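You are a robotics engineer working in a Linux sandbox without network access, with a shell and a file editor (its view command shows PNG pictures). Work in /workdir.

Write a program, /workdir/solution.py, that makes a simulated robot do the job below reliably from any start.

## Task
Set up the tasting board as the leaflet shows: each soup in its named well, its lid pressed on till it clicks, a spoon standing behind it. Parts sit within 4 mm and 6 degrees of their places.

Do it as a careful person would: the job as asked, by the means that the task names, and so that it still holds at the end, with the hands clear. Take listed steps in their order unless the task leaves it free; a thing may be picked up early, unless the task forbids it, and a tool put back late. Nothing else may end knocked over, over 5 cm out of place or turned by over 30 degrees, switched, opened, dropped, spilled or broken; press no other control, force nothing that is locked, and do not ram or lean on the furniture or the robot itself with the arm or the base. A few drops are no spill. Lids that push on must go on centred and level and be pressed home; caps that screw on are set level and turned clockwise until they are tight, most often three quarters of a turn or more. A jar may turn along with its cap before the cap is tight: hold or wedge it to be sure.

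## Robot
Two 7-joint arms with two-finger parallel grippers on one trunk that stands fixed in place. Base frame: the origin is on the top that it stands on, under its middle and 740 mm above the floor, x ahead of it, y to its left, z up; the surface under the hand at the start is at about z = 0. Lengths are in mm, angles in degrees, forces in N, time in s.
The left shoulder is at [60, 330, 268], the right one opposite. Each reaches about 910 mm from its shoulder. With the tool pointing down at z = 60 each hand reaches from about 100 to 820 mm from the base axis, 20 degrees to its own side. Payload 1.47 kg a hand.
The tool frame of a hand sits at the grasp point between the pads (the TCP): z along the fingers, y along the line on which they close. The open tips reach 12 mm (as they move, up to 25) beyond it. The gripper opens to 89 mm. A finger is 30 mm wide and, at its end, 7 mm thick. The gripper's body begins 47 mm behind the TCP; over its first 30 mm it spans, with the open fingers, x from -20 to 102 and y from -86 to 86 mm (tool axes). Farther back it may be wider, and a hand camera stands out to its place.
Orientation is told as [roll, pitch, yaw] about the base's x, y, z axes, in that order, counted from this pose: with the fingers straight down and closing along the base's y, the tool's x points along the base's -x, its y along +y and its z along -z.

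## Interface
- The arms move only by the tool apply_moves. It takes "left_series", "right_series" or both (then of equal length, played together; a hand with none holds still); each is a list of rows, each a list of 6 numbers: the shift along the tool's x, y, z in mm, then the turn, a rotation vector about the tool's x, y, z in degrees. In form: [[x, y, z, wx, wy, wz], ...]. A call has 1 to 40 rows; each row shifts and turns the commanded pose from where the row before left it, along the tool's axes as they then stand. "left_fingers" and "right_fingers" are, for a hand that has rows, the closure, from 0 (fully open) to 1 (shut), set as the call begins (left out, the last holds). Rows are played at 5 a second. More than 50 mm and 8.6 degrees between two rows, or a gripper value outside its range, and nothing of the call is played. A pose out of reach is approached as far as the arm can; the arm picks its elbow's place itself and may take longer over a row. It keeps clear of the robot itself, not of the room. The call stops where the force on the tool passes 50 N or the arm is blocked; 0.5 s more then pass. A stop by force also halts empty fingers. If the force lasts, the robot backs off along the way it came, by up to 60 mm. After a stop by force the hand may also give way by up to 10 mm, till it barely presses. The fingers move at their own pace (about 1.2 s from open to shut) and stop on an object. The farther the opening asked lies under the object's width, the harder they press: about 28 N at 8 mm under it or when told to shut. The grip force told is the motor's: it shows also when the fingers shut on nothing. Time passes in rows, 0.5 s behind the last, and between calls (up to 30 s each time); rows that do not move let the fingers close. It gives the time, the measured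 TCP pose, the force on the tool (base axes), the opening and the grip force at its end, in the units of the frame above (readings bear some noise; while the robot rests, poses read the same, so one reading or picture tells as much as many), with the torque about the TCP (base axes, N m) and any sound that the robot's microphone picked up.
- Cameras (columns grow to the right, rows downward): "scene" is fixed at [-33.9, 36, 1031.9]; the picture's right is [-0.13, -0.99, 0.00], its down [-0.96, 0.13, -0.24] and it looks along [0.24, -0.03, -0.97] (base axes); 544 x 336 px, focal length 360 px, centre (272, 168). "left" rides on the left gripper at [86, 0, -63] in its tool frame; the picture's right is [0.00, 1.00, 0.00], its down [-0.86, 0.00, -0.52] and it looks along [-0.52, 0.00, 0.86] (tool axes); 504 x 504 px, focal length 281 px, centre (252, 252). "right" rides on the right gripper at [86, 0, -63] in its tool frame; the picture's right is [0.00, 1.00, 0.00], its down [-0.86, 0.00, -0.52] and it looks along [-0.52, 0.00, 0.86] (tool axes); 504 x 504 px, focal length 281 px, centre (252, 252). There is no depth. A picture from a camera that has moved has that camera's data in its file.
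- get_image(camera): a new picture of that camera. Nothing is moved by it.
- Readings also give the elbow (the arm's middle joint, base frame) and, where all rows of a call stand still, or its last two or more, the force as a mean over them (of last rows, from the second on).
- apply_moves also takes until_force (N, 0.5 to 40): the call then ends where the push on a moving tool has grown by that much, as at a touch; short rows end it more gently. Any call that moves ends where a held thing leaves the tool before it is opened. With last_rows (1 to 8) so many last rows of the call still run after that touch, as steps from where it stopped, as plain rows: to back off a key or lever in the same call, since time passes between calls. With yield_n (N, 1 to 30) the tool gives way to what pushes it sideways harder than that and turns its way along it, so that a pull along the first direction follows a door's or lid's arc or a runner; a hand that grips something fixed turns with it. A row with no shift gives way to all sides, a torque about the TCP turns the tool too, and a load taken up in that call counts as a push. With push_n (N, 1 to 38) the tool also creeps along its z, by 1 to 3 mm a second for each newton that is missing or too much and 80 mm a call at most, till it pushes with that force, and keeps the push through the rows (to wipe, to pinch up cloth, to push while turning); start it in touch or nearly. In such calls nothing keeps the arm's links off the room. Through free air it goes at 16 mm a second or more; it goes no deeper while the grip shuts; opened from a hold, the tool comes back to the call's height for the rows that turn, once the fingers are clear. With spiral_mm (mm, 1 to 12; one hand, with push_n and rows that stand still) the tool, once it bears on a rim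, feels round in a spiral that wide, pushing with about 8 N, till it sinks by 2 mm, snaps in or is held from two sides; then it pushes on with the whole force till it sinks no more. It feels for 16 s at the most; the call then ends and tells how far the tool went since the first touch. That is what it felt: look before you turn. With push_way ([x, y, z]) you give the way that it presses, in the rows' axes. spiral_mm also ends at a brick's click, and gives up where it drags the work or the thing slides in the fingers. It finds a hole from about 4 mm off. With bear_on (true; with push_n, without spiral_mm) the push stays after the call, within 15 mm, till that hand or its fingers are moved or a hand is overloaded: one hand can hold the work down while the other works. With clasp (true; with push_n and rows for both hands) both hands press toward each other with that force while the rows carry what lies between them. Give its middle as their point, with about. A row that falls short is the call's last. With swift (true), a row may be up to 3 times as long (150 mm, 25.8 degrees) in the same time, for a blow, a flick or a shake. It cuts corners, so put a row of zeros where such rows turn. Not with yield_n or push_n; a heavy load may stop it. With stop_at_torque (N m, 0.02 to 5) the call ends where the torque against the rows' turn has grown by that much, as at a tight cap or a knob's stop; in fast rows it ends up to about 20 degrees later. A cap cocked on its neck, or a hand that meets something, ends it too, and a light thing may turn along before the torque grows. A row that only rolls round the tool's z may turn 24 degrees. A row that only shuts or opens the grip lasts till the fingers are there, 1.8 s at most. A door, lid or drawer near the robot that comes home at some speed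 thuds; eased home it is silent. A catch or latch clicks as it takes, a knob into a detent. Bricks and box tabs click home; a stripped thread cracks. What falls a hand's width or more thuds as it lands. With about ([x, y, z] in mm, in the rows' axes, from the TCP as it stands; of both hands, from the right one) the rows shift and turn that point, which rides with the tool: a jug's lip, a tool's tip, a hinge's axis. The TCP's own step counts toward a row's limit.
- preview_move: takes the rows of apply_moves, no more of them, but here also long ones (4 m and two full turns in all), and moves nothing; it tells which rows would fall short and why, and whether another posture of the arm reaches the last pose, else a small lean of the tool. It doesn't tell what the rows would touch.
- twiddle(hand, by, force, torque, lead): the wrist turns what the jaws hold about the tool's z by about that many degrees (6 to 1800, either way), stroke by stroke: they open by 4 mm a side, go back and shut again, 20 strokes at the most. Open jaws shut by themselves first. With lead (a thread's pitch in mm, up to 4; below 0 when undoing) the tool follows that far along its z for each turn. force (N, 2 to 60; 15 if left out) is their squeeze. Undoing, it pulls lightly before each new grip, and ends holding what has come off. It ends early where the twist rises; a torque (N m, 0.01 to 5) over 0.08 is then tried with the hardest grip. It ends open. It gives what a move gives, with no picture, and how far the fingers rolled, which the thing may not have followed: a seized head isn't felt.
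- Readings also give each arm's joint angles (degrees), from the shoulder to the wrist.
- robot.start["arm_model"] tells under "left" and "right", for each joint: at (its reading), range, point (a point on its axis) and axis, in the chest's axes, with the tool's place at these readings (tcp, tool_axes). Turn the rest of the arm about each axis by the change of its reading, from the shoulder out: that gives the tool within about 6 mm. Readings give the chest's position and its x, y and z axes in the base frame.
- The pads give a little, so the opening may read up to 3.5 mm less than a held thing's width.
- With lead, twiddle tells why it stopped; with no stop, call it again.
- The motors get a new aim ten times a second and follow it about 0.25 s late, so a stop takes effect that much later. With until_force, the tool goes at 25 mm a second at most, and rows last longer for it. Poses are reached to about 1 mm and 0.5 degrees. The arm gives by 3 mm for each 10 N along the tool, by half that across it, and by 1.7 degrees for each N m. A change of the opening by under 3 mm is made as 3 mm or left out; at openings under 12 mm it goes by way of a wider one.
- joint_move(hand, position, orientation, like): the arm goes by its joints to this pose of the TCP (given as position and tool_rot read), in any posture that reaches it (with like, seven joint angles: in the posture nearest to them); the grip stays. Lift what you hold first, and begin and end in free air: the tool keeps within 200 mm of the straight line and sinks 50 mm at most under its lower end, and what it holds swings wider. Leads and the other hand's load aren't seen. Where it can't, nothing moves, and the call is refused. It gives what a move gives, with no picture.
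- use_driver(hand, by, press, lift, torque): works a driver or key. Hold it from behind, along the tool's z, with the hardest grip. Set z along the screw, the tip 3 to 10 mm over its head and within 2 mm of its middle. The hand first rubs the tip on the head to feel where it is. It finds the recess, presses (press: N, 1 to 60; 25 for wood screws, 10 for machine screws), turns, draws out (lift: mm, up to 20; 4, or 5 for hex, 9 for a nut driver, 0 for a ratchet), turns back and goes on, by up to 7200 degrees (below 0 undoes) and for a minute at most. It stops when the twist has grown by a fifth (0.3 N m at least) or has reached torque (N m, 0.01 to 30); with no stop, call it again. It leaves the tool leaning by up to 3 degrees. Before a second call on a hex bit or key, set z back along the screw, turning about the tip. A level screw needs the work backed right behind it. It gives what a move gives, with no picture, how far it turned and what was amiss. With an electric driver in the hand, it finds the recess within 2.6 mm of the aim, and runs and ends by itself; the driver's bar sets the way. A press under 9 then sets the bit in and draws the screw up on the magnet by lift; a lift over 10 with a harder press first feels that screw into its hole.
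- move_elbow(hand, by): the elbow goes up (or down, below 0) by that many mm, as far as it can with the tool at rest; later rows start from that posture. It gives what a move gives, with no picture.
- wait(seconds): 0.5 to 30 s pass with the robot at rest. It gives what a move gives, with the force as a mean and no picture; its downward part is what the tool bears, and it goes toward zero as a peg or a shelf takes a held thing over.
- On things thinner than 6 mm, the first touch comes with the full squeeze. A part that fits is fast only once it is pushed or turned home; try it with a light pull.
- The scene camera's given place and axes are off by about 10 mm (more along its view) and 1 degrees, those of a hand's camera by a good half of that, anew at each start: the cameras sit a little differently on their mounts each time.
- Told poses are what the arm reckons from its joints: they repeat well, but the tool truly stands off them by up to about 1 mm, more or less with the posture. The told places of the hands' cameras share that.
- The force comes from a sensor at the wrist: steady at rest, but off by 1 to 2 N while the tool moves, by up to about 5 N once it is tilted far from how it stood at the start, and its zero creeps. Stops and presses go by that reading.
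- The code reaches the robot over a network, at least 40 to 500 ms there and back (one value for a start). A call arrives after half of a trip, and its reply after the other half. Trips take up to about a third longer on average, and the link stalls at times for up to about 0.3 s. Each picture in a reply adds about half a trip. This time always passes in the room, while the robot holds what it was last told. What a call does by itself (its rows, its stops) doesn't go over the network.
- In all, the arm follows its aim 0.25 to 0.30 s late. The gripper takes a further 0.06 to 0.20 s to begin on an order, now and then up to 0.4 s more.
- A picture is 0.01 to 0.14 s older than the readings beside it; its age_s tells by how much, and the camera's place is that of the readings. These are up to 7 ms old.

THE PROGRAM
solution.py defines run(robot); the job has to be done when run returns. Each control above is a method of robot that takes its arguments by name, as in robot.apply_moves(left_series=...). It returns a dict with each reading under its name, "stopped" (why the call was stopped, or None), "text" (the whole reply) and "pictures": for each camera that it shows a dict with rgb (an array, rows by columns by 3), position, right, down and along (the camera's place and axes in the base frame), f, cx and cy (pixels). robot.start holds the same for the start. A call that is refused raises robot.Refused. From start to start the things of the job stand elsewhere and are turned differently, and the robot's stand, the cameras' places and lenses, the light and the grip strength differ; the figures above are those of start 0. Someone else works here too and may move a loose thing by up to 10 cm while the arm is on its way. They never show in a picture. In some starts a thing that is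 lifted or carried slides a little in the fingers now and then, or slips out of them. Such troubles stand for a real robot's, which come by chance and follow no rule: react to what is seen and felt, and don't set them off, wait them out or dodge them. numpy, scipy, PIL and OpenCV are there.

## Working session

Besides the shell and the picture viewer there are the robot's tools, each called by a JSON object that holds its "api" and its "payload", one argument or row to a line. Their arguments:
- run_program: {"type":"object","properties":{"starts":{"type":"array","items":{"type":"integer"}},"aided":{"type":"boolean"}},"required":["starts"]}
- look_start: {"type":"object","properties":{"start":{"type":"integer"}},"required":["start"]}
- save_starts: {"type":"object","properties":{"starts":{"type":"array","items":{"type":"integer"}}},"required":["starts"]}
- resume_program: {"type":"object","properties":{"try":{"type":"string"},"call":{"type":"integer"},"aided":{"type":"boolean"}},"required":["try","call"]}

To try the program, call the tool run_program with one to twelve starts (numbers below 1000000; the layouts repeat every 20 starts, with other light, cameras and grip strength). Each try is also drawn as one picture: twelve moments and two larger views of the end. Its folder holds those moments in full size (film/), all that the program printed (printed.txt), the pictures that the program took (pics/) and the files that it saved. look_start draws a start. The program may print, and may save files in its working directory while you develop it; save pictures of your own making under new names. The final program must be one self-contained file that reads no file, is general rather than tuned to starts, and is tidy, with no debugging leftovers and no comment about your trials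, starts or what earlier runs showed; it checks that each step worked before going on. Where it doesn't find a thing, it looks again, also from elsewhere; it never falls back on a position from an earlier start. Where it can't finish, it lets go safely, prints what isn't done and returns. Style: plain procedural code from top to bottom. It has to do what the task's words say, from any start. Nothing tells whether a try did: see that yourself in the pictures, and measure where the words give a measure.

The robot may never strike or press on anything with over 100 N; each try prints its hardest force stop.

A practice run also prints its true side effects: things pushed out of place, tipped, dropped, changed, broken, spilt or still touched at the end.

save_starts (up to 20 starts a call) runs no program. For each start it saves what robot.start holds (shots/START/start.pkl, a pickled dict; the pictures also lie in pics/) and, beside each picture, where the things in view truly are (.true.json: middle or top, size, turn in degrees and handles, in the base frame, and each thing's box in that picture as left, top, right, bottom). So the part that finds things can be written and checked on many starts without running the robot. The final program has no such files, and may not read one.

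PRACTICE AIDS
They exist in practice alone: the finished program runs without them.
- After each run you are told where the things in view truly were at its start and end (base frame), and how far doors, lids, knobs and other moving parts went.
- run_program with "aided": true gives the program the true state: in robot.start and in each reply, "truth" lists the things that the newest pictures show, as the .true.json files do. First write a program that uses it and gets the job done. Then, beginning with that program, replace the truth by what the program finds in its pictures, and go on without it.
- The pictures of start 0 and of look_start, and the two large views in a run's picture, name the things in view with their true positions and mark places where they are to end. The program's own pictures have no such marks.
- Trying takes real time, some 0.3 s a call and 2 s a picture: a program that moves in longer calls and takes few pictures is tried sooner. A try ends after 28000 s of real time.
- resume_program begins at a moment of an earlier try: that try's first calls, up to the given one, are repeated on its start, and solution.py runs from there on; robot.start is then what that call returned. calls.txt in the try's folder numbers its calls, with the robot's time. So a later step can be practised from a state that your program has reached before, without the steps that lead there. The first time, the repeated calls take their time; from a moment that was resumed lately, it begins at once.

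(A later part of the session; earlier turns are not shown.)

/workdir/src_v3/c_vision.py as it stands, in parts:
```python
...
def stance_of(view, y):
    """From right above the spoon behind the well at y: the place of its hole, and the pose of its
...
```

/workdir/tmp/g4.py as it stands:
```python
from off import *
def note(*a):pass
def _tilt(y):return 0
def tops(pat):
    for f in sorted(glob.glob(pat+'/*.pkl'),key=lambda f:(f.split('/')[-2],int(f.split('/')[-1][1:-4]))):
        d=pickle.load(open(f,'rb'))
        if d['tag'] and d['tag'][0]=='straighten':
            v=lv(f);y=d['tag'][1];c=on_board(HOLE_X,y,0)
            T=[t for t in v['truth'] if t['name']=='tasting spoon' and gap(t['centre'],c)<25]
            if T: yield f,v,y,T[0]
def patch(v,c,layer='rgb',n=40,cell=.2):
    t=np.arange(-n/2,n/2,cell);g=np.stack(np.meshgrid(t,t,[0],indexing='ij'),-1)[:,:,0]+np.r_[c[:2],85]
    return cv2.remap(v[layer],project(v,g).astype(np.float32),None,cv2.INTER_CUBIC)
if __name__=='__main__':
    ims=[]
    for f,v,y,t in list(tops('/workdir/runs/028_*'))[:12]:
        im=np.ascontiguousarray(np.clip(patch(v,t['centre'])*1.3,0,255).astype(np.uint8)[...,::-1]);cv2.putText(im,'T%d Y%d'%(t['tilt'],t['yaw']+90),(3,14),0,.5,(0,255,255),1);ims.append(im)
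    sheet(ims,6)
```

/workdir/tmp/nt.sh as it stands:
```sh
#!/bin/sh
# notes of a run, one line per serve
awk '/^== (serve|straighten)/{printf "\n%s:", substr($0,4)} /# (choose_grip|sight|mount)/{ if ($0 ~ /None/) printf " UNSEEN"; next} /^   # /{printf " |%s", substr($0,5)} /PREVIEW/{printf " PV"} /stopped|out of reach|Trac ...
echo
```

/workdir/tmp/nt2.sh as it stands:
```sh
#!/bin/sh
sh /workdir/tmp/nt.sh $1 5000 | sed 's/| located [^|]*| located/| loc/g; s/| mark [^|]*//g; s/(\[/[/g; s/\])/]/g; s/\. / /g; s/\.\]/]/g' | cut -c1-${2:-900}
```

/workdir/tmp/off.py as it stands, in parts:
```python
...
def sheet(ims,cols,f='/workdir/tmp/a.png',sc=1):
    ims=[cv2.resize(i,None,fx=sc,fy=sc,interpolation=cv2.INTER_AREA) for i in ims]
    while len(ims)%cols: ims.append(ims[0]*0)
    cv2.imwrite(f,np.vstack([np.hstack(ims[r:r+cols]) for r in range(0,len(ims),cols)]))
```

{"api": "run_program", "payload": {
  "starts": [1,2,4,5,7,8],
  "aided": true
}}

```text
start 1: the program ran to its end; ended at 568 s after 323 calls; force stops 0; side effects: none; picture: runs/030_start1/film.png
truly, at the start (base frame, mm): tomato soup sample middle [275.0, 66.0, 23.0], turned -79.0 degrees; split pea soup sample middle [253.0, 165.0, 23.0], turned 76.0 degrees; corn soup sample middle [534.0, 266.0, 23.0], turned -172.0 degrees; black bean soup sample middle [389.0, 441.0, 23.0], turned 91.0 degrees; tasting spoon middle [483.0, -247.0, 52.0], turned -89.0 degrees; tasting spoon middle [484.0, -291.0, 52.0], turned -89.0 degrees; tasting spoon middle [485.0, -335.0, 52.0], turned -89.0 degrees; tasting spoon middle [485.0, -379.0, 52.0], turned -89.0 degrees; dome lid middle [191.0, -149.0, 9.0], turned 54.0 degrees; dome lid middle [242.0, -271.0, 9.0], turned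 144.0 degrees; dome lid middle [359.0, -233.0, 9.0], turned -65.0 degrees; dome lid middle [387.0, -367.0, 9.0], turned 106.0 degrees; spoon block middle [484.0, -313.0, 11.0], turned -89.0 degrees; leaflet middle [637.0, -26.0, 133.0], turned -91.0 degrees; tasting board middle [419.0, -8.0, 12.0], turned -90.0 degrees; napkin carton middle [733.0, 292.0, 58.0], turned -92.0 degrees
truly, at the end (base frame, mm): tomato soup sample middle [419.0, 113.0, 32.0], turned -79.0 degrees; split pea soup sample middle [419.0, 33.0, 32.0], turned 73.0 degrees; corn soup sample middle [419.0, -47.0, 32.0], turned -170.0 degrees; black bean soup sample middle [418.0, -127.0, 32.0], turned 91.0 degrees; tasting spoon middle [468.0, 112.0, 55.0], turned -89.0 degrees; tasting spoon middle [468.0, 32.0, 55.0], turned -90.0 degrees; tasting spoon middle [469.0, -48.0, 55.0], turned -89.0 degrees; tasting spoon middle [469.0, -128.0, 55.0], turned -90.0 degrees; dome lid middle [419.0, 33.0, 57.0], turned 84.0 degrees; dome lid middle [418.0, -127.0, 57.0], turned 174.0 degrees; dome lid middle [419.0, 113.0, 57.0], turned -66.0 degrees; dome lid middle [419.0, -47.0, 57.0], turned 102.0 degrees; spoon block middle [484.0, -313.0, 11.0], turned -89.0 degrees
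elbow 358 done 12 {}

start 2: the program ran to its end; ended at 544 s after 361 calls; force stops 0; side effects: pressed on wallx+ with the arm or base; picture: runs/030_start2/film.png
truly, at the start (base frame, mm): tomato soup sample middle [380.0, 260.0, 23.0], turned 103.0 degrees; split pea soup sample middle [150.0, 219.0, 23.0], turned -96.0 degrees; corn soup sample middle [191.0, 363.0, 23.0], turned -23.0 degrees; black bean soup sample middle [257.0, 242.0, 23.0], turned -71.0 degrees; tasting spoon middle [452.0, -209.0, 52.0], turned -67.0 degrees; tasting spoon middle [469.0, -249.0, 52.0], turned -67.0 degrees; tasting spoon middle [486.0, -290.0, 52.0], turned -67.0 degrees; tasting spoon middle [503.0, -331.0, 52.0], turned -67.0 degrees; dome lid middle [197.0, -110.0, 9.0], turned -84.0 degrees; dome lid middle [262.0, -264.0, 9.0], turned 62.0 degrees; dome lid middle [356.0, -210.0, 9.0], turned 69.0 degrees; dome lid middle [370.0, -342.0, 9.0], turned 62.0 degrees; tasting board middle [369.0, 42.0, 12.0], turned -90.0 degrees; leaflet middle [618.0, 52.0, 133.0], turned -92.0 degrees; spoon block middle [477.0, -270.0, 11.0], turned -67.0 degrees; napkin carton middle [683.0, 342.0, 58.0], turned -92.0 degrees
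truly, at the end (base frame, mm): tomato soup sample middle [368.0, 163.0, 32.0], turned 148.0 degrees; split pea soup sample middle [368.0, 83.0, 32.0], turned -110.0 degrees; corn soup sample middle [368.0, 3.0, 32.0], turned -68.0 degrees; black bean soup sample middle [369.0, -77.0, 32.0], turned -71.0 degrees; tasting spoon middle [419.0, 162.0, 55.0], turned -90.0 degrees; tasting spoon middle [418.0, 82.0, 55.0], turned -89.0 degrees; tasting spoon middle [418.0, 2.0, 55.0], turned -90.0 degrees; dome lid middle [368.0, 163.0, 57.0], turned -84.0 degrees; dome lid middle [369.0, -77.0, 57.0], turned 103.0 degrees; dome lid middle [368.0, 3.0, 57.0], turned 25.0 degrees; dome lid middle [368.0, 83.0, 57.0], turned 62.0 degrees; spoon block middle [477.0, -270.0, 11.0], turned -67.0 degrees; napkin carton middle [677.0, 462.0, 58.0], turned -92.0 degrees; spoon carton middle [677.0, -378.0, 58.0], turned -89.0 degrees; spoon carton middle [677.0, -318.0, 58.0], turned -92.0 degrees; napkin carton middle [677.0, 402.0, 58.0], turned -88.0 degrees
elbow 511 done 12 {}

start 4: the program ran to its end; ended at 621 s after 400 calls; force stops 0; side effects: none; picture: runs/030_start4/film.png
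truly, at the start (base frame, mm): tomato soup sample middle [551.0, 342.0, 23.0], turned 120.0 degrees; split pea soup sample middle [381.0, 390.0, 23.0], turned -42.0 degrees; corn soup sample middle [242.0, 290.0, 23.0], turned 140.0 degrees; black bean soup sample middle [265.0, 153.0, 23.0], turned 93.0 degrees; tasting spoon middle [486.0, -220.0, 52.0], turned -85.0 degrees; tasting spoon middle [490.0, -264.0, 52.0], turned -85.0 degrees; tasting spoon middle [493.0, -308.0, 52.0], turned -85.0 degrees; tasting spoon middle [497.0, -352.0, 52.0], turned -85.0 degrees; dome lid middle [268.0, -110.0, 9.0], turned -156.0 degrees; dome lid middle [195.0, -195.0, 9.0], turned 86.0 degrees; dome lid middle [338.0, -212.0, 9.0], turned -107.0 degrees; dome lid middle [387.0, -332.0, 9.0], turned 73.0 degrees; tasting board middle [419.0, 42.0, 12.0], turned -90.0 degrees; spoon block middle [491.0, -286.0, 11.0], turned -85.0 degrees; leaflet middle [656.0, 22.0, 133.0], turned -97.0 degrees
truly, at the end (base frame, mm): tomato soup sample middle [419.0, 163.0, 32.0], turned 89.0 degrees; split pea soup sample middle [418.0, 83.0, 32.0], turned -42.0 degrees; corn soup sample middle [418.0, 3.0, 32.0], turned 125.0 degrees; black bean soup sample middle [419.0, -77.0, 32.0], turned 94.0 degrees; tasting spoon middle [468.0, 162.0, 55.0], turned -90.0 degrees; tasting spoon middle [468.0, 82.0, 55.0], turned -90.0 degrees; tasting spoon middle [468.0, 2.0, 55.0], turned -91.0 degrees; tasting spoon middle [467.0, -80.0, 55.0], turned -90.0 degrees; dome lid middle [418.0, 83.0, 57.0], turned 159.0 degrees; dome lid middle [419.0, -77.0, 57.0], turned 85.0 degrees; dome lid middle [419.0, 163.0, 57.0], turned -94.0 degrees; dome lid middle [418.0, 3.0, 57.0], turned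 73.0 degrees; spoon block middle [491.0, -286.0, 11.0], turned -85.0 degrees
elbow 334 done 12 {}

start 5: the program ran to its end; ended at 755 s after 510 calls; force stops 0; side effects: none; picture: runs/030_start5/film.png
truly, at the start (base frame, mm): tomato soup sample middle [269.0, 285.0, 23.0], turned 123.0 degrees; split pea soup sample middle [447.0, 307.0, 23.0], turned 159.0 degrees; corn soup sample middle [422.0, 444.0, 23.0], turned 9.0 degrees; black bean soup sample middle [280.0, 382.0, 23.0], turned -34.0 degrees; tasting spoon middle [428.0, -200.0, 52.0], turned -84.0 degrees; tasting spoon middle [433.0, -244.0, 52.0], turned -84.0 degrees; tasting spoon middle [438.0, -287.0, 52.0], turned -84.0 degrees; tasting spoon middle [442.0, -331.0, 52.0], turned -84.0 degrees; dome lid middle [233.0, -108.0, 9.0], turned 77.0 degrees; dome lid middle [180.0, -285.0, 9.0], turned 76.0 degrees; dome lid middle [342.0, -205.0, 9.0], turned 116.0 degrees; dome lid middle [321.0, -307.0, 9.0], turned 72.0 degrees; spoon block middle [435.0, -265.0, 11.0], turned -84.0 degrees; leaflet middle [611.0, 26.0, 133.0], turned -94.0 degrees; tasting board middle [369.0, 42.0, 12.0], turned -90.0 degrees; spoon carton middle [683.0, -258.0, 58.0], turned -88.0 degrees
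truly, at the end (base frame, mm): tomato soup sample middle [369.0, 163.0, 32.0], turned -178.0 degrees; split pea soup sample middle [369.0, 83.0, 32.0], turned 160.0 degrees; corn soup sample middle [368.0, 3.0, 32.0], turned 10.0 degrees; black bean soup sample middle [369.0, -77.0, 32.0], turned -47.0 degrees; tasting spoon middle [418.0, 163.0, 55.0], turned -94.0 degrees; tasting spoon middle [421.0, 82.0, 55.0], turned -90.0 degrees; tasting spoon middle [418.0, 4.0, 55.0], turned -93.0 degrees; tasting spoon middle [419.0, -78.0, 55.0], turned -92.0 degrees; dome lid middle [369.0, 83.0, 57.0], turned 17.0 degrees; dome lid middle [369.0, -77.0, 57.0], turned 121.0 degrees; dome lid middle [368.0, 3.0, 57.0], turned 73.0 degrees; dome lid middle [369.0, 163.0, 57.0], turned 67.0 degrees; spoon block middle [435.0, -265.0, 11.0], turned -84.0 degrees; napkin carton middle [677.0, 462.0, 58.0], turned -92.0 degrees; spoon carton middle [677.0, -378.0, 58.0], turned -89.0 degrees; spoon carton middle [677.0, -318.0, 58.0], turned -92.0 degrees
elbow 373 done 12 {}

start 7: the program ran to its end; ended at 10227 s after 4969 calls; force stops 0; side effects: none; picture: runs/030_start7/film.png
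truly, at the start (base frame, mm): tomato soup sample middle [216.0, 283.0, 23.0], turned -92.0 degrees; split pea soup sample middle [202.0, -17.0, 23.0], turned -46.0 degrees; corn soup sample middle [360.0, 258.0, 23.0], turned -37.0 degrees; black bean soup sample middle [455.0, 291.0, 23.0], turned 171.0 degrees; tasting spoon middle [504.0, -210.0, 52.0], turned -85.0 degrees; tasting spoon middle [508.0, -254.0, 52.0], turned -85.0 degrees; tasting spoon middle [512.0, -297.0, 52.0], turned -85.0 degrees; tasting spoon middle [516.0, -341.0, 52.0], turned -85.0 degrees; dome lid middle [277.0, -171.0, 9.0], turned 71.0 degrees; dome lid middle [284.0, -274.0, 9.0], turned 69.0 degrees; dome lid middle [401.0, -270.0, 9.0], turned 87.0 degrees; dome lid middle [369.0, -376.0, 9.0], turned 159.0 degrees; spoon block middle [510.0, -275.0, 11.0], turned -85.0 degrees; tasting board middle [419.0, -8.0, 12.0], turned -90.0 degrees; leaflet middle [663.0, -24.0, 133.0], turned -92.0 degrees; napkin carton middle [733.0, 292.0, 58.0], turned -92.0 degrees
truly, at the end (base frame, mm): tomato soup sample middle [199.0, 221.0, 23.0], turned -71.0 degrees; split pea soup sample middle [200.0, 43.0, 23.0], turned 12.0 degrees; black bean soup sample middle [211.0, -1.0, 22.0], turned -53.0 degrees; tasting spoon middle [378.0, -471.0, 3.0], turned 49.0 degrees; tasting spoon middle [456.0, 31.0, 55.0], turned -91.0 degrees; tasting spoon middle [461.0, -49.0, 55.0], turned -91.0 degrees; tasting spoon middle [452.0, 111.0, 55.0], turned -91.0 degrees; dome lid middle [277.0, -171.0, 9.0], turned 71.0 degrees; dome lid middle [284.0, -274.0, 9.0], turned 69.0 degrees; dome lid middle [401.0, -270.0, 9.0], turned 87.0 degrees; dome lid middle [417.0, 254.0, 9.0], turned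 69.0 degrees; spoon block middle [510.0, -275.0, 11.0], turned -85.0 degrees
Not done: the cup for the black bean well: the cup that went astray cannot be found
Not done: the lid for the tomato well: the lid would not go into its place
Not done: the lid for the split pea well: the lid would not go into its place
Not done: the lid for the corn well: the lid would not go into its place
Not done: the lid for the black bean well: its cup is missing
Not done: the spoon for the black bean well: its cup is missing
elbow 449 done 6 {('cup', -120): 'the cup that went astray cannot be found', ('lid', 120): 'the lid would not go into its place', ('lid', 40): 'the lid would not go into its place', ('lid', -40): 'the lid would not go into its place'}

start 8: the program ran to its end; ended at 1530 s after 762 calls; force stops 0; side effects: none; picture: runs/030_start8/film.png
truly, at the start (base frame, mm): tomato soup sample middle [219.0, 148.0, 23.0], turned -96.0 degrees; split pea soup sample middle [279.0, 486.0, 23.0], turned 144.0 degrees; corn soup sample middle [357.0, 335.0, 23.0], turned -116.0 degrees; black bean soup sample middle [195.0, 238.0, 23.0], turned -28.0 degrees; tasting spoon middle [636.0, -140.0, 52.0], turned -115.0 degrees; tasting spoon middle [618.0, -180.0, 52.0], turned -115.0 degrees; tasting spoon middle [600.0, -220.0, 52.0], turned -115.0 degrees; tasting spoon middle [582.0, -260.0, 52.0], turned -115.0 degrees; dome lid middle [195.0, -90.0, 9.0], turned 74.0 degrees; dome lid middle [196.0, -174.0, 9.0], turned 78.0 degrees; dome lid middle [432.0, -131.0, 9.0], turned 126.0 degrees; dome lid middle [324.0, -257.0, 9.0], turned 12.0 degrees; leaflet middle [616.0, 133.0, 133.0], turned -89.0 degrees; tasting board middle [419.0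, 92.0, 12.0], turned -90.0 degrees; spoon block middle [609.0, -200.0, 11.0], turned -115.0 degrees
truly, at the end (base frame, mm): tomato soup sample middle [417.0, 218.0, 32.0], turned -49.0 degrees; split pea soup sample middle [419.0, 139.0, 32.0], turned -94.0 degrees; corn soup sample middle [419.0, 59.0, 32.0], turned -117.0 degrees; black bean soup sample middle [420.0, -21.0, 32.0], turned -28.0 degrees; tasting spoon middle [467.0, 135.0, 55.0], turned -95.0 degrees; dome lid middle [417.0, 218.0, 57.0], turned 78.0 degrees; dome lid middle [419.0, 59.0, 57.0], turned 107.0 degrees; dome lid middle [419.0, 139.0, 57.0], turned 127.0 degrees; dome lid middle [420.0, -21.0, 57.0], turned 46.0 degrees; spoon block middle [609.0, -200.0, 11.0], turned -115.0 degrees
Not done: the spoon for the black bean well: the spoon that went astray cannot be found
elbow 433 done 11 {('spoon', -120): 'the spoon that went astray cannot be found'}
```

```bash
cd /workdir; sh tmp/nt2.sh runs/030_start7 700 | head -8; echo; sh tmp/nt2.sh runs/030_start8 900; echo; sh tmp/nt2.sh runs/030_start5 600 | tail -9
```

```text
serve cup 120: | held cup [-0.2 0.2 0.1] -0.33 0.92 | seat [0.1 -0 0.4 -0 -0 ] | cup [1 -0.4 0.9] 0.61
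serve cup 40: | held cup [0.2 -0.2 -0.2] 0.04 0.55 | seat [-0.1 -0.2 0.7 0.1 0.2] | cup [-0.5 0.2 0.6] 0.86
serve cup -40: | held cup [-0.3 -0.2 0.4] -0.27 0.62 | seat [0.3 0.2 -0 -0 -0 ] | cup [-0.1 -0.6 0.8] 0.86
serve cup -120: | held cup [2.3 -2.3 8.1] -1.7 0.49 (left) | located [262.5 -53.6 22.7 79.4 -120 ] 0.33 | BOARD [-1.1 3 2.4 0 -0 ] | BOARD [-1.1 -5.4 2.6] | BOARD [1.9 2.7 0.3 0 0.1] | located [380.7 29.8 54.7 138.7 -179.3] 0.31 | BOARD [-5.9 0.8 6.4 0 -0 ] | BOARD [6.4 -0.8 0.2 0 -0.1] | loc [418.1 -46.6 65.2 171.3 -111.7] 0.65 | located [422.2 -43.7 61.4 168.4 -129.3] 0.55 | TRUE [([-4.2, -4.3, -29.4], 0)] | fallen grip right [412.3 -55.7 59.8 70 -129.3] -98.35 | BOARD [-2.7 -3.9 3 0 -0 ] | located [181.9 -43.7 19.5 80.5 87.8] 0.47 | BOARD [-0.1 4.2 1.4 0 -0.1] | loc [185.5 -47 24.7 79.7 -8.8] 0.33 | BOARD [3.1 -0.2 0.5 0 0.1] | loc [418.2 27.7 63.1 163.3 93.5] 0.64 | located [421.1 37.2 6
serve cup -120: | BOARD [-7.3 -9.4 0.2 0 -0.2] | loc [399.8 -129.4 38.2 53.5 -179.8] 0.22 | loc [225.3 -135.3 20.1 79 -70 ] 0.73 | located [224.3 -135.4 19.5 80.8 -69.1] 0.62 | TRUE [([-0.3, 4.4, 2.5], 81)] PV PV | fallen grip right [231 -151.9 34.6 -30 -239.1] 50.63 | BOARD [-0 7 4.4 0 0.2] | located [109.2 342.2 25.9 106.7 14.6] 0.21 | BOARD [0.2 -4 2.6 0 -0 ] | BOARD [0.2 -3.2 1 0 -0 ] | loc [613.7 177.8 27.4 108.8 86.8] 0.2 | BOARD [6.5 9.1 6.4 0 -0 ] | located [602 206.7 36.7 51.6 102.6] 0.19 | BOARD [-5.6 -8.7 0.3 0 -0 ] | loc [277.2 -266 25.3 163.3 -39.1] 0.19 | loc [277.2 -285.8 24.1 153.6 78.6] 0.2 | located [518.5 -277.3 21.1 84.3 -1.3] 0.24 | STUCK the cup that went astray cannot 
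serve lid 120: | held lid [-0.4 -0.8 1.8] -0.1 0.86 | held lid [-0 -0.4 0.6] -0.16 0.91 | held lid [-0.2 0.2 0 ] -0.2 0.88 | held lid [0.1 -0.2 -0 ] -0.12 0.86 | loc [416.6 253.4 7.5 0.8 162.4] 0.93 | TRUE [([-0.6, 0.6, 1.5], 0)] | held lid [0.4 -1.9 2.4] -0.03 0.93 | held lid [-0.4 0.4 -0.1] -0.1 0.89 | held lid [0.1 0.1 -0.2] -0.06 0.91 | held lid [-0.4 0.1 0.1] -0.11 0.91 | loc [416.4 255.3 7.3 1.2 -21.4] 0.93 | TRUE [([-0.4, -0.3, 1.7], 0)] | held lid [0.3 -1.2 2.4] 0.02 0.91 | held lid [-0.1 0.1 0.1] -0.08 0.91 | held lid [-0.4 -0.2 2.5] -0.05 0.91 | held lid [0.2 0.1 -0.1] -0.1 0.89 | loc [415.8 253.8 7.3 1.4 40 ] 0.93 | TRUE [([0.2, 0.2, 1.7], 0)] | held lid [-0.2 -1.6 2.5] -0.07 0.91
serve lid 40: | held lid [0 -1.4 2.2] -0.1 0.91 | held lid [-0.8 0.2 0.5] -0.13 0.91 | loc [418.1 30.7 30.4 1 104.9] 0.63 | TRUE [([0.9, 0.3, 1.6], 0)] | held lid [-0.6 -1.2 2.7] 0.11 0.81 | loc [415.6 32.6 30.3 0.9 -28.7] 0.62 | TRUE [([1.4, 0.4, 1.7], 0)] | held lid [-0.2 -1 2.5] -0.17 0.84 | held lid [-0.3 -0.4 0.5] -0.19 0.82 | held lid [0.3 0.4 -0.3] -0.22 0.77 | held lid [-0.1 -1 0.3] -0.24 0.78 | loc [239.9 171.8 7.9 0.9 65.3] 0.91 | TRUE [([1.1, 0.2, 1.1], 0)] | held lid [0.1 -1.5 3 ] 0.05 0.98 | held lid [-0.7 0.3 0.1] 0.03 0.98 | held lid [-0 -0 -0.2] 0.03 0.98 | held lid [0.1 0.1 -0 ] 0.03 0.98 | loc [416.5 252.8 7.3 0.3 7.3] 0.93 | TRUE [([-0.5, 0.2, 1.7], 0)] | held lid [-0.2 -1


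serve cup 120: | held cup [1 -0.1 -0 ] 0.41 0.79 | seat [0.5 0.3 1.6 -0 -0.1] | cup [-0.1 0.2 0.7] 0.88
serve cup 40: (left) | loc [301.4 133.1 23.4 78.4 -133.4] 0.66 | TRUE [([2.6, 2.9, -1.4], 81)] PV | fallen grip left [285.1 115.9 36.4 60 226.6] -18.37 | BOARD [0 -39.5 0.8 0 -0.1] | BOARD [-0.8 41.9 1.2] | located [240.3 84.3 27.6 0.9 11.9] 0.93 | BOARD [-0.1 -39 2 0 -0.1] | BOARD [1.1 37.9 0.6 0 -0 ] | located [240.1 84 28.1 1.1 74.5] 0.84 | TRUE [([-1.1, -1 , -5.1], 0)] | held cup [0.1 -0.4 1.3] -1.42 0.56 | seat [-0.5 -0.1 -0.5 0.1 0 ] | cup [-0.3 0.2 0.5] 0.91
serve cup -40: | held cup [1 -0.2 -2.1] 0.3 0.74 | seat [0.1 -0.3 2.7 0.1 -0.1] | cup [-0 0.2 1.1] 0.84
serve cup -120: | held cup [0.5 -1 0.4] 0.09 0.95 | seat [-0.2 -0.5 0.8 0.1 -0.1] | cup [0.3 -1.8 2.6] 0.67
serve lid 120: | held lid [0.4 -1 3.4] -0.14 0.91 | seat [0.2 0.2 -1.1 -0.1 -0.1] | lid [-0.1 0.3 0.4] 0.96 | touch [0.3 -0.1 25.3 -0.1 -0.1] SNAP (left)
serve lid 40: UNSEEN | held lid [-0.1 -0.9 2.4] -0.45 0.81 | seat [0.2 -0.3 -1.1 -0.1 0.2] | lid [-0.2 -0.5 -0.8] 0.98 | touch [0.2 0.2 25.4 -0.1 0.2] SNAP (left)
serve lid -40: | held lid [0.5 -1 2.4] 0.03 0.86 | seat [-0.1 -0.3 -1.7 -0.1 -0.1] | lid [0.2 -0.7 -0.6] 0.98 | touch [0.9 -0.2 25.2 -0.1 -0.2] SNAP
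serve lid -120: | held lid [0 -0.6 3.2] 0.07 0.8 | seat [0.5 -0.7 -1 0.1 0.1] | lid [0.2 0.1 -0.2] 0.81 | touch [0.6 0.4 25.5 0 0.1] SNAP (left)
serve spoon 120: | tip [0.3 -0.9 0.6] 1.0 hole [10.2 -0.5] 1.0 | seat [-0.1 -0.3 -14.2 0.1 -0.2]
serve spoon 40: | tip [0.4 -1.1 0.8] 1.0 hole [10.3 -1.3] 1.0 | seat [1.1 -0.2 -14 0.3 -0.3]
serve spoon -40: UNSEEN | tip [-0.2 0.8 0.7] 0.95 hole [10.6 0.3] 1.0 | seat [0 -0 -14.3 0 -0.1]
serve spoon -120: | loc [412.3 -75.1 20.3 88.9 -179.1] 0.05 | located [482.8 33.6 28.9 119.1 -45.1] 0.18 | BOARD [-7.8 -1.8 5.6 0 0.2] | BOARD [4 -0.7 2.1 0 -0.1] | located [350.4 -25.9 22.2 89.5 92.9] 0.14 | BOARD [-1.2 5.3 3] | BOARD [3 -3.9 -0.6 0 -0 ] | located [350.9 140.9 20.5 90.4 -91.9] 0.15 | BOARD [0 -3.5 2.2 0 -0 ] | located None 0 | BOARD [3 4.4 0.9 0 0.1] | located [480.5 221.2 37.4 151.2 18.6] 0.17 | BOARD [-4.2 -2.3 1.3 0 -0.2] | located None 0 | BOARD [2.7 2.9 1.1 0 0.1] | loc [366 337.9 32.1 133.3 149.1] 0.0 | located None 0 | STUCK the spoon that went astray cannot be found
serve spoon -120: | loc [464.7 9.4 39.7 111.4 -90.5] 0.08 | located [451.8 40.6 59.3 27.6 25.5] 0.15 | BOARD [-2.9 -2.6 2.8 0 -0.1] | BOARD [-3.4 0.9 4.2] | located [351.1 -17.6 21.4 90.3 92.1] 0.15 | BOARD [4.6 0.7 0.1] | BOARD [-2.7 4.1 3.4] | BOARD [1.9 -6.3 1.6 0 -0 ] | located [350.7 74 21 90 92.7] 0.18 | BOARD [1.4 -3.5 4.2 0 0.1] | located None 0 | BOARD [2.6 6.2 0.7 0 0.1] | located [480.2 177.2 19.6 82.9 100.4] 0.16 | BOARD [-4.1 -1.9 1 0 -0.2] | located [80.6 -274.3 8.6 76.6 -38.1] 0.0 | BOARD [2.9 2.5 0.5 0 0.1] | loc [366 339.4 32.3 131.8 144.1] 0.0 | BOARD [1.6 16.5 -0.4 0 0.1] | located None 0 | STUCK the spoon that went astray cannot be found
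straighten spoon 120: | stance [-2.5 -8.8] 0.79 ['T7 Y0[-1.0, 4.0]'] | stance [1.2 8.6] 3.4 ['T7 Y8[-1.0, 5.0]'] | stance [5.7 0.3] 41.38 ['T7 Y10[2.0, -1.0]'] | stance [-0.6 -2 ] 169.78 ['T7 Y-6[-4.0, -4.0]'] | stance [-6.4 3.3] 80.46 ['T7 Y259[-7.0, 1.0]'] | stance [-0.7 7.9] -1.39 ['T5 Y179[-4.0, 4.0]'] | stance [0.8 -0.3] 174.04 ['T2 Y179[-3.0, -1.0]'] | stance [-2.8 0.6] 82.95 ['T3 Y83[-5.0, 0.0]'] | stance [-1.7 1.8] -14.9 ['T2 Y0[-5.0, 0.0]'] | stance [-2.2 3 ] -19.94 ['T2 Y-2[-5.0, 1.0]'] | stance [-0.2 2.3] -0.72 ['T0 Y-1[-3.0, 1.0]']
straighten spoon 40: | stance [-8.6 3.7] -3.28 ['T7 Y1[-6.0, 2.0]'] | stance [-8 0.6] -40.28 ['T7 Y1[-6.0, 0.0]'] | stance [-1.4 -3.3] 173.85 ['T7 Y4[-3.0, -4.0]'] | stance [-7.3 2.3] -88.02 ['T7 Y267[-6.0, 1.0]'] | stance [-1.2 -2.6] -1.26 ['T7 Y-5[-3.0, -4.0]']
straighten spoon -40: | stance [-0.5 4.9] 1.01 ['T3 Y1[-1.0, 3.0]'] | stance [5.8 5 ] 4.26 ['T8 Y1[4.0, 3.0]'] | stance [-2.9 5.4] 2.16 ['T4 Y2[-2.0, 3.0]'] | stance [-1.3 -1.1] 169.71 ['T3 Y2[-2.0, -2.0]'] | stance [-6.5 4.2] 80.95 ['T7 Y256[-5.0, 2.0]'] | stance [-0.6 9.1] -1.67 ['T7 Y176[-1.0, 5.0]'] | stance [-0.3 -0 ] 177.46 ['T0 Y176[-1.0, 0.0]'] | stance [-0.9 -0.3] 77.71 ['T0 Y81[-1.0, 0.0]'] | stance [-1 0.4] 2.65 ['T0 Y3[-1.0, 0.0]']


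serve spoon 120: | tip [0.2 0.2 0.4] 1.0 hole [9 0.1] 1.0 | seat [0 0.6 -14.3 -0.2 -0.2]
serve spoon 40: | tip [-0.4 -0 0.3] 1.0 hole [9.3 -0.8] 1.0 | seat [0.9 0.2 -13.7 0.2 -0.3]
serve spoon -40: | tip [-0.4 -0.5 0.4] 1.0 hole [9.5 -0.8] 1.0 | seat [0.4 0.2 -13.9 -0 -0.4]
serve spoon -120: | tip [-0 -0.1 0.2] 1.0 hole [8.7 -0.7] 1.0 | seat [0.1 0.2 -13.8 -0 -0.5]
straighten spoon 120: | stance [-1.4 0.1] 5.35 ['T0 Y1[-1.0, 0.0]'] | stance [3.2 4.4] -4.4 ['T6 Y-4[2.0, 3.0]'] | stance [3.2 0.5] 177.09 ['T4 Y-4[2.0, 0.0]'] | stance [-1.2 2 ] -99.65 ['T1 Y261[-2.0, 2.0]'] | stance [-1.3 0.9] 3.59 ['T0 Y-4[-1.0, 1.0]']
straighten spoon 40: | stance [-5.4 -1.6] -0.89 ['T4 Y0[-4.0, -1.0]'] | stance [1.1 6.6] -2.81 ['T7 Y0[1.0, 5.0]'] | stance [1.3 -0.6] -178.28 ['T2 Y0[1.0, 0.0]'] | stance [3.8 2.7] -82.26 ['T5 Y99[2.0, 3.0]'] | stance [0.3 6.8] 1.6 ['T7 Y182[0.0, 5.0]'] | stance [0.4 -1.3] -177.3 ['T0 Y182[0.0, 0.0]'] | stance [4.3 3.8] -82.74 ['T5 Y-81[2.0, 3.0]'] | stance [-0.9 6.9] -5.72 ['T7 Y-1[-1.0, 5.0]'] | stance [0.2 6.6] -2.94 ['T7 Y-1[0.0, 5.0]'] | stance [2 0.3] 2.34 ['T3 Y0[2.0, 0.0]']
straighten spoon -40: | stance [3.4 -3.3] 29.16 ['T5 Y0[2.0, -2.0]'] | stance [-0.9 -5.8] 4.22 ['T7 Y-2[-1.0, -4.0]'] | stance [-1.1 2.3] -3.71 ['T2 Y-3[-1.0, 2.0]']
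straighten spoon -120: | stance [-1.7 -0.5] 9.58 ['T0 Y1[-1.0, 0.0]'] | stance [-0.5 -1 ] 4.7 ['T0 Y2[0.0, 0.0]'] | stance [-0.6 -1.2] -0.31 ['T0 Y-2[0.0, 0.0]']
```

View /workdir/runs/030_start2/film.png

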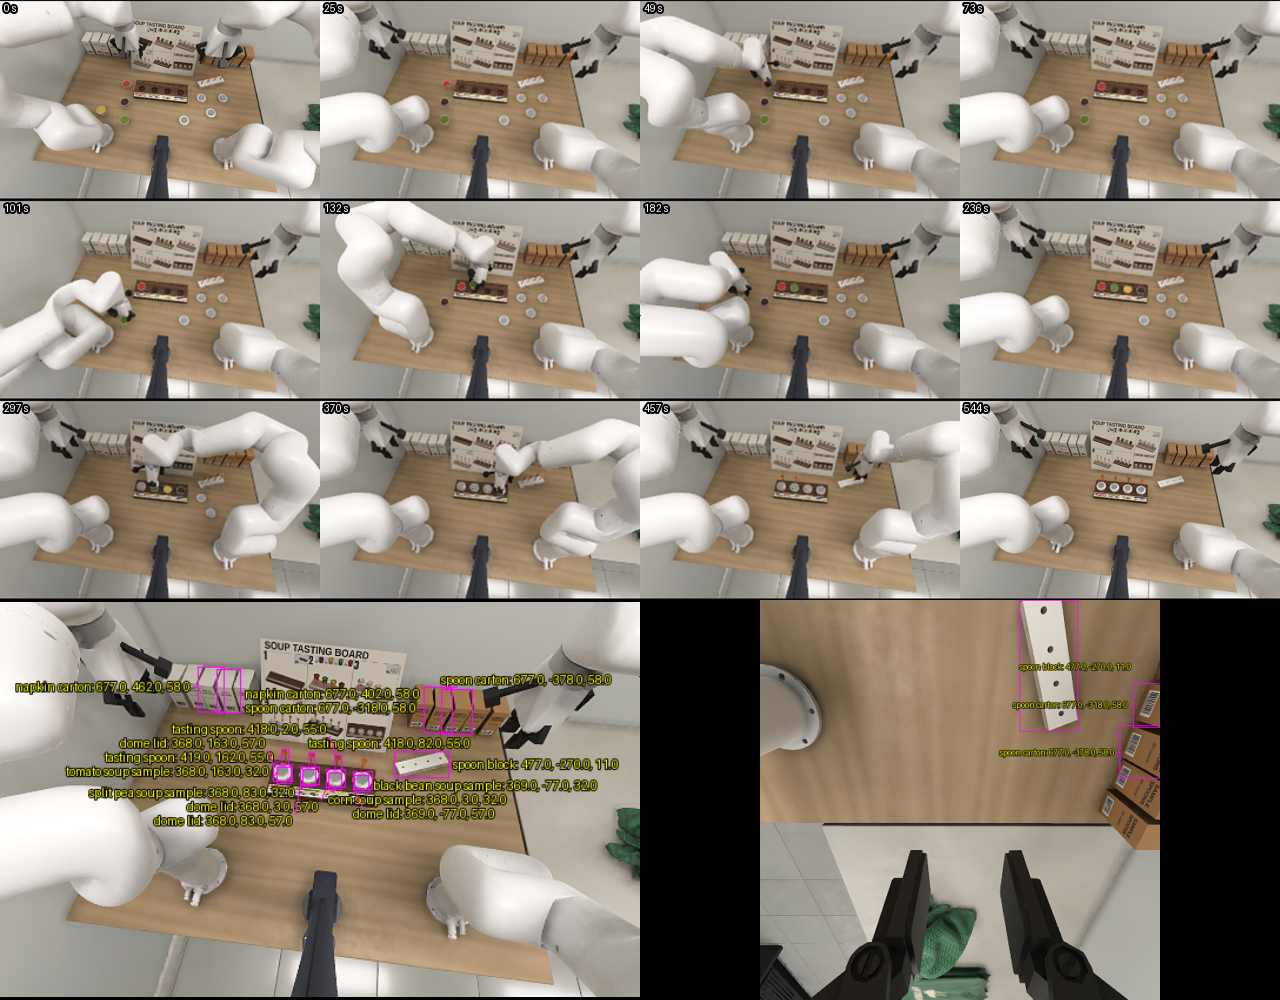

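```bash
cd /workdir/tmp && cat > g6.py <<'EOF'
from g4 import *
import sys
ims=[]
for f,v,y,t in list(tops(sys.argv[1]))[:int(sys.argv[2])]:
    hole,bowl=stance_of(v,y)
    n=44;cell=.2
    im=np.ascontiguousarray(np.clip(patch(v,hole,n=n)*1.3,0,255).astype(np.uint8)[...,::-1])
    o=np.clip(patch(v,hole,'orange',n=n),0,80)
    cs,_=cv2.findContours((o>40).astype(np.uint8),cv2.RETR_LIST,cv2.CHAIN_APPROX_NONE);cv2.drawContours(im,cs,-1,(0,255,0),1)
    cv2.drawMarker(im,(int(n/2/cell),)*2,(255,255,255),0,8)
    cv2.putText(im,'T%d Y%d > %d'%(t['tilt'],t['yaw']+90,bowl[4]),(3,14),0,.5,(0,255,255),1);ims.append(im)
sheet(ims,7)
EOF
python3 g6.py '/workdir/runs/030_start[1245]' 42
```

```text
Traceback (most recent call last):
  File "/workdir/tmp/g6.py", line 4, in <module>
    for f,v,y,t in list(tops(sys.argv[1]))[:int(sys.argv[2])]:
                   ~~~~^^^^^^^^^^^^^^^^^^^
  File "/workdir/tmp/g4.py", line 8, in tops
    v=lv(f);y=d['tag'][1];c=on_board(HOLE_X,y,0)
                            ~~~~~~~~^^^^^^^^^^^^
  File "c_vision", line 241, in on_board
  File "a_head", line 59, in placed
ValueError: could not convert string to float: 'spoon'
```

View /workdir/tmp/a.png

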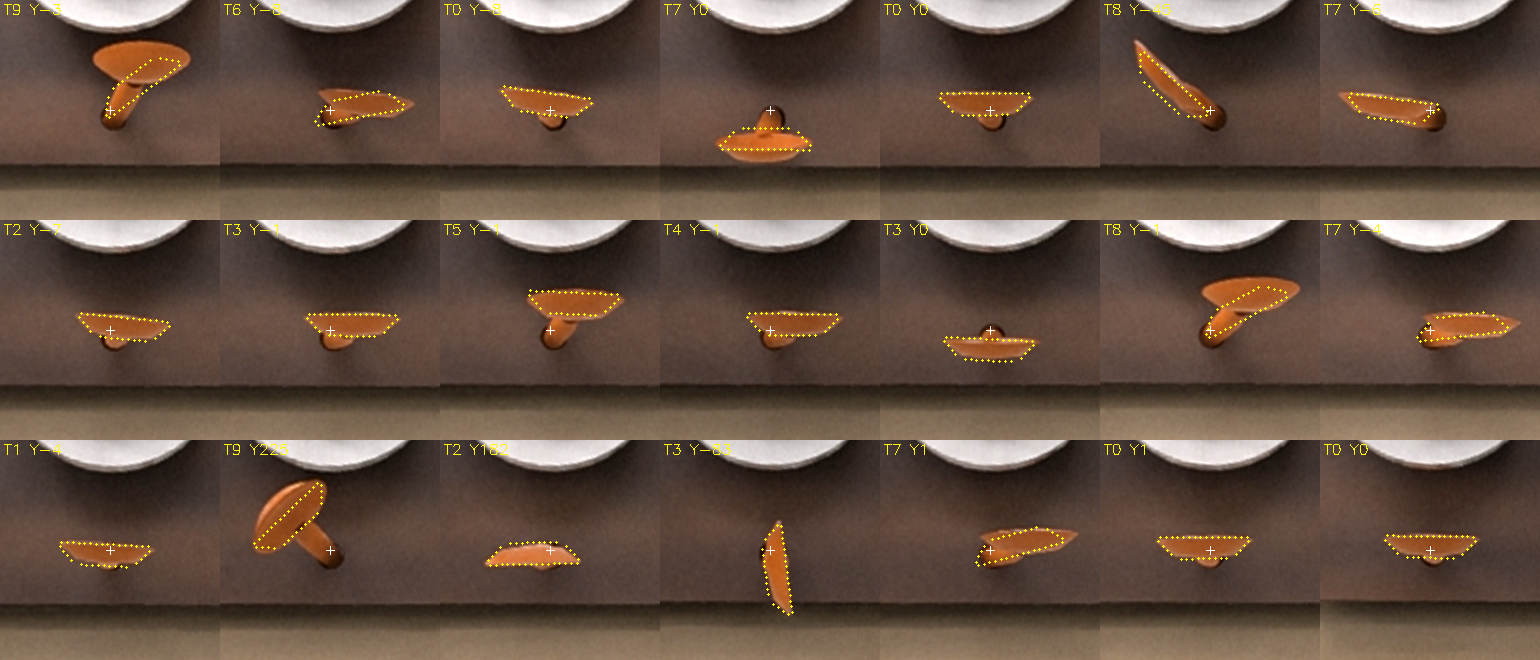

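```bash
cd /workdir/tmp && sed -i "s/y=d\['tag'\]\[1\]/y=d['tag'][-1]/" g4.py && python3 g6.py '/workdir/runs/030_start[1245]' 42
```

```text
Traceback (most recent call last):
  File "/workdir/tmp/g6.py", line 5, in <module>
    hole,bowl=stance_of(v,y)
    ^^^^^^^^^
TypeError: cannot unpack non-iterable NoneType object
```

View /workdir/tmp/a.png

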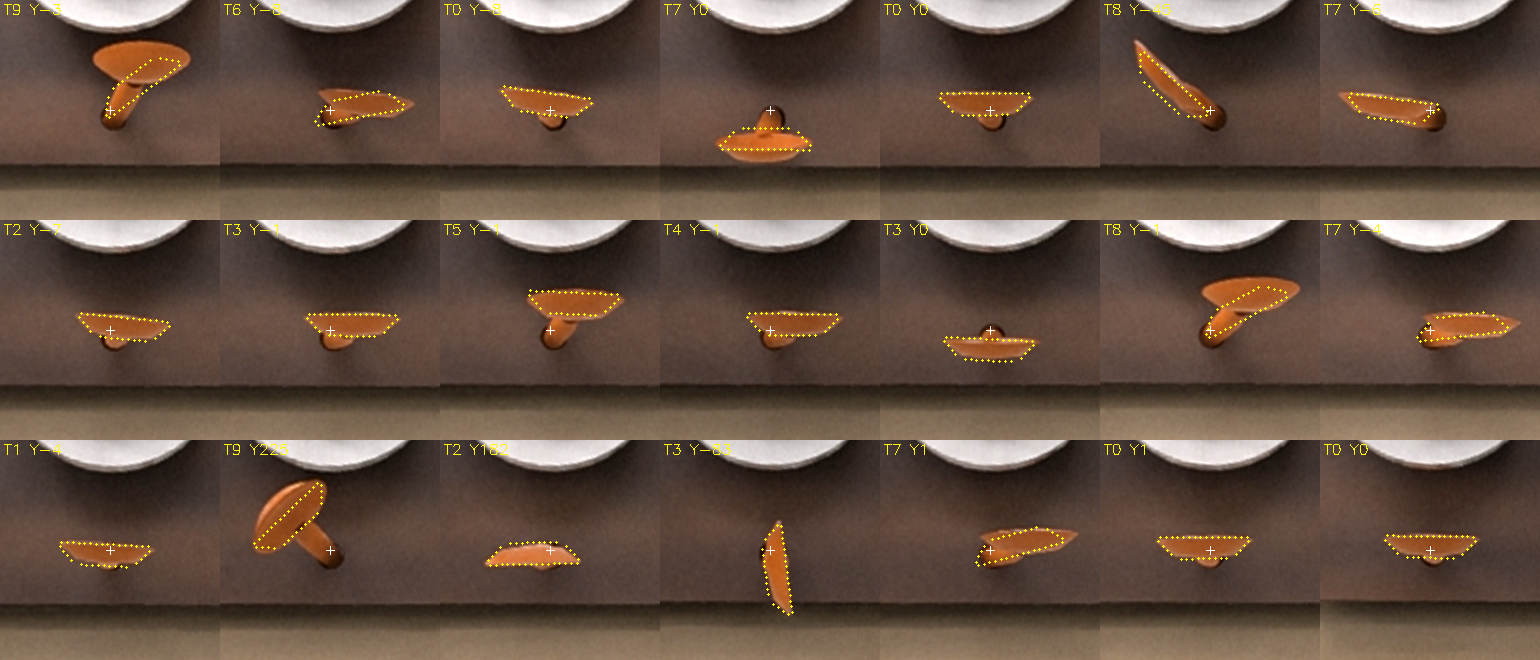

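```bash
cd /workdir/tmp && sed -i "s/hole,bowl=stance_of(v,y)/hole,bowl=stance_of(v,y) or (raised(target_of('spoon',y),76),[0,0,0,0,999])/" g6.py && python3 g6.py '/workdir/runs/030_start[1245]' 42; cd ..; for s in 1 2 4; do sh tmp/nt2.sh runs/030_start$s 400 | grep -A5 -m1 ^straighten; done
```

```text
straighten spoon 120: | stance [-1.1 -0.9] -0.45 ['T0 Y1[-1.0, 0.0]']
straighten spoon 40: | stance [5.3 -1.4] 12.58 ['T7 Y0[4.0, 0.0]'] | stance [-1.7 -0.7] 3.8 ['T0 Y0[-1.0, 0.0]']
straighten spoon -40: | stance [-0.7 -0.3] 3.33 ['T0 Y1[0.0, 0.0]']
straighten spoon -120: | stance [-0.5 -0.5] 0.41 ['T0 Y0[0.0, 0.0]']

straighten spoon 120: | stance [0.4 -0.7] 1.79 ['T0 Y0[0.0, 0.0]']
straighten spoon 40: | stance [-0.1 -1 ] 3.92 ['T0 Y1[-1.0, 0.0]']
straighten spoon -40: | stance [-0.7 -0.8] 0.79 ['T0 Y0[-1.0, 0.0]']
straighten spoon -120: | stance [-1.2 -5.7] -5.98 ['T6 Y0[-1.0, -4.0]'] | stance [-2.7 0.6] -1.45 ['T2 Y0[-2.0, 1.0]']

straighten spoon 120: | stance [-3 3.9] 1.05 ['T3 Y0[-2.0, 3.0]'] | stance [-1.9 -1.2] 1.33 ['T1 Y0[-2.0, 0.0]']
straighten spoon 40: | stance [-1.5 -0 ] 0.05 ['T0 Y0[-1.0, 0.0]']
straighten spoon -40: | stance [-0.8 6 ] -2.07 ['T5 Y0[-1.0, 4.0]'] | stance [-1.6 -0 ] 3.92 ['T0 Y-1[-1.0, 0.0]']
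straighten spoon -120: | stance [-1.9 -3 ] 3.36 ['T2 Y0[-2.0, -2.0]']
```

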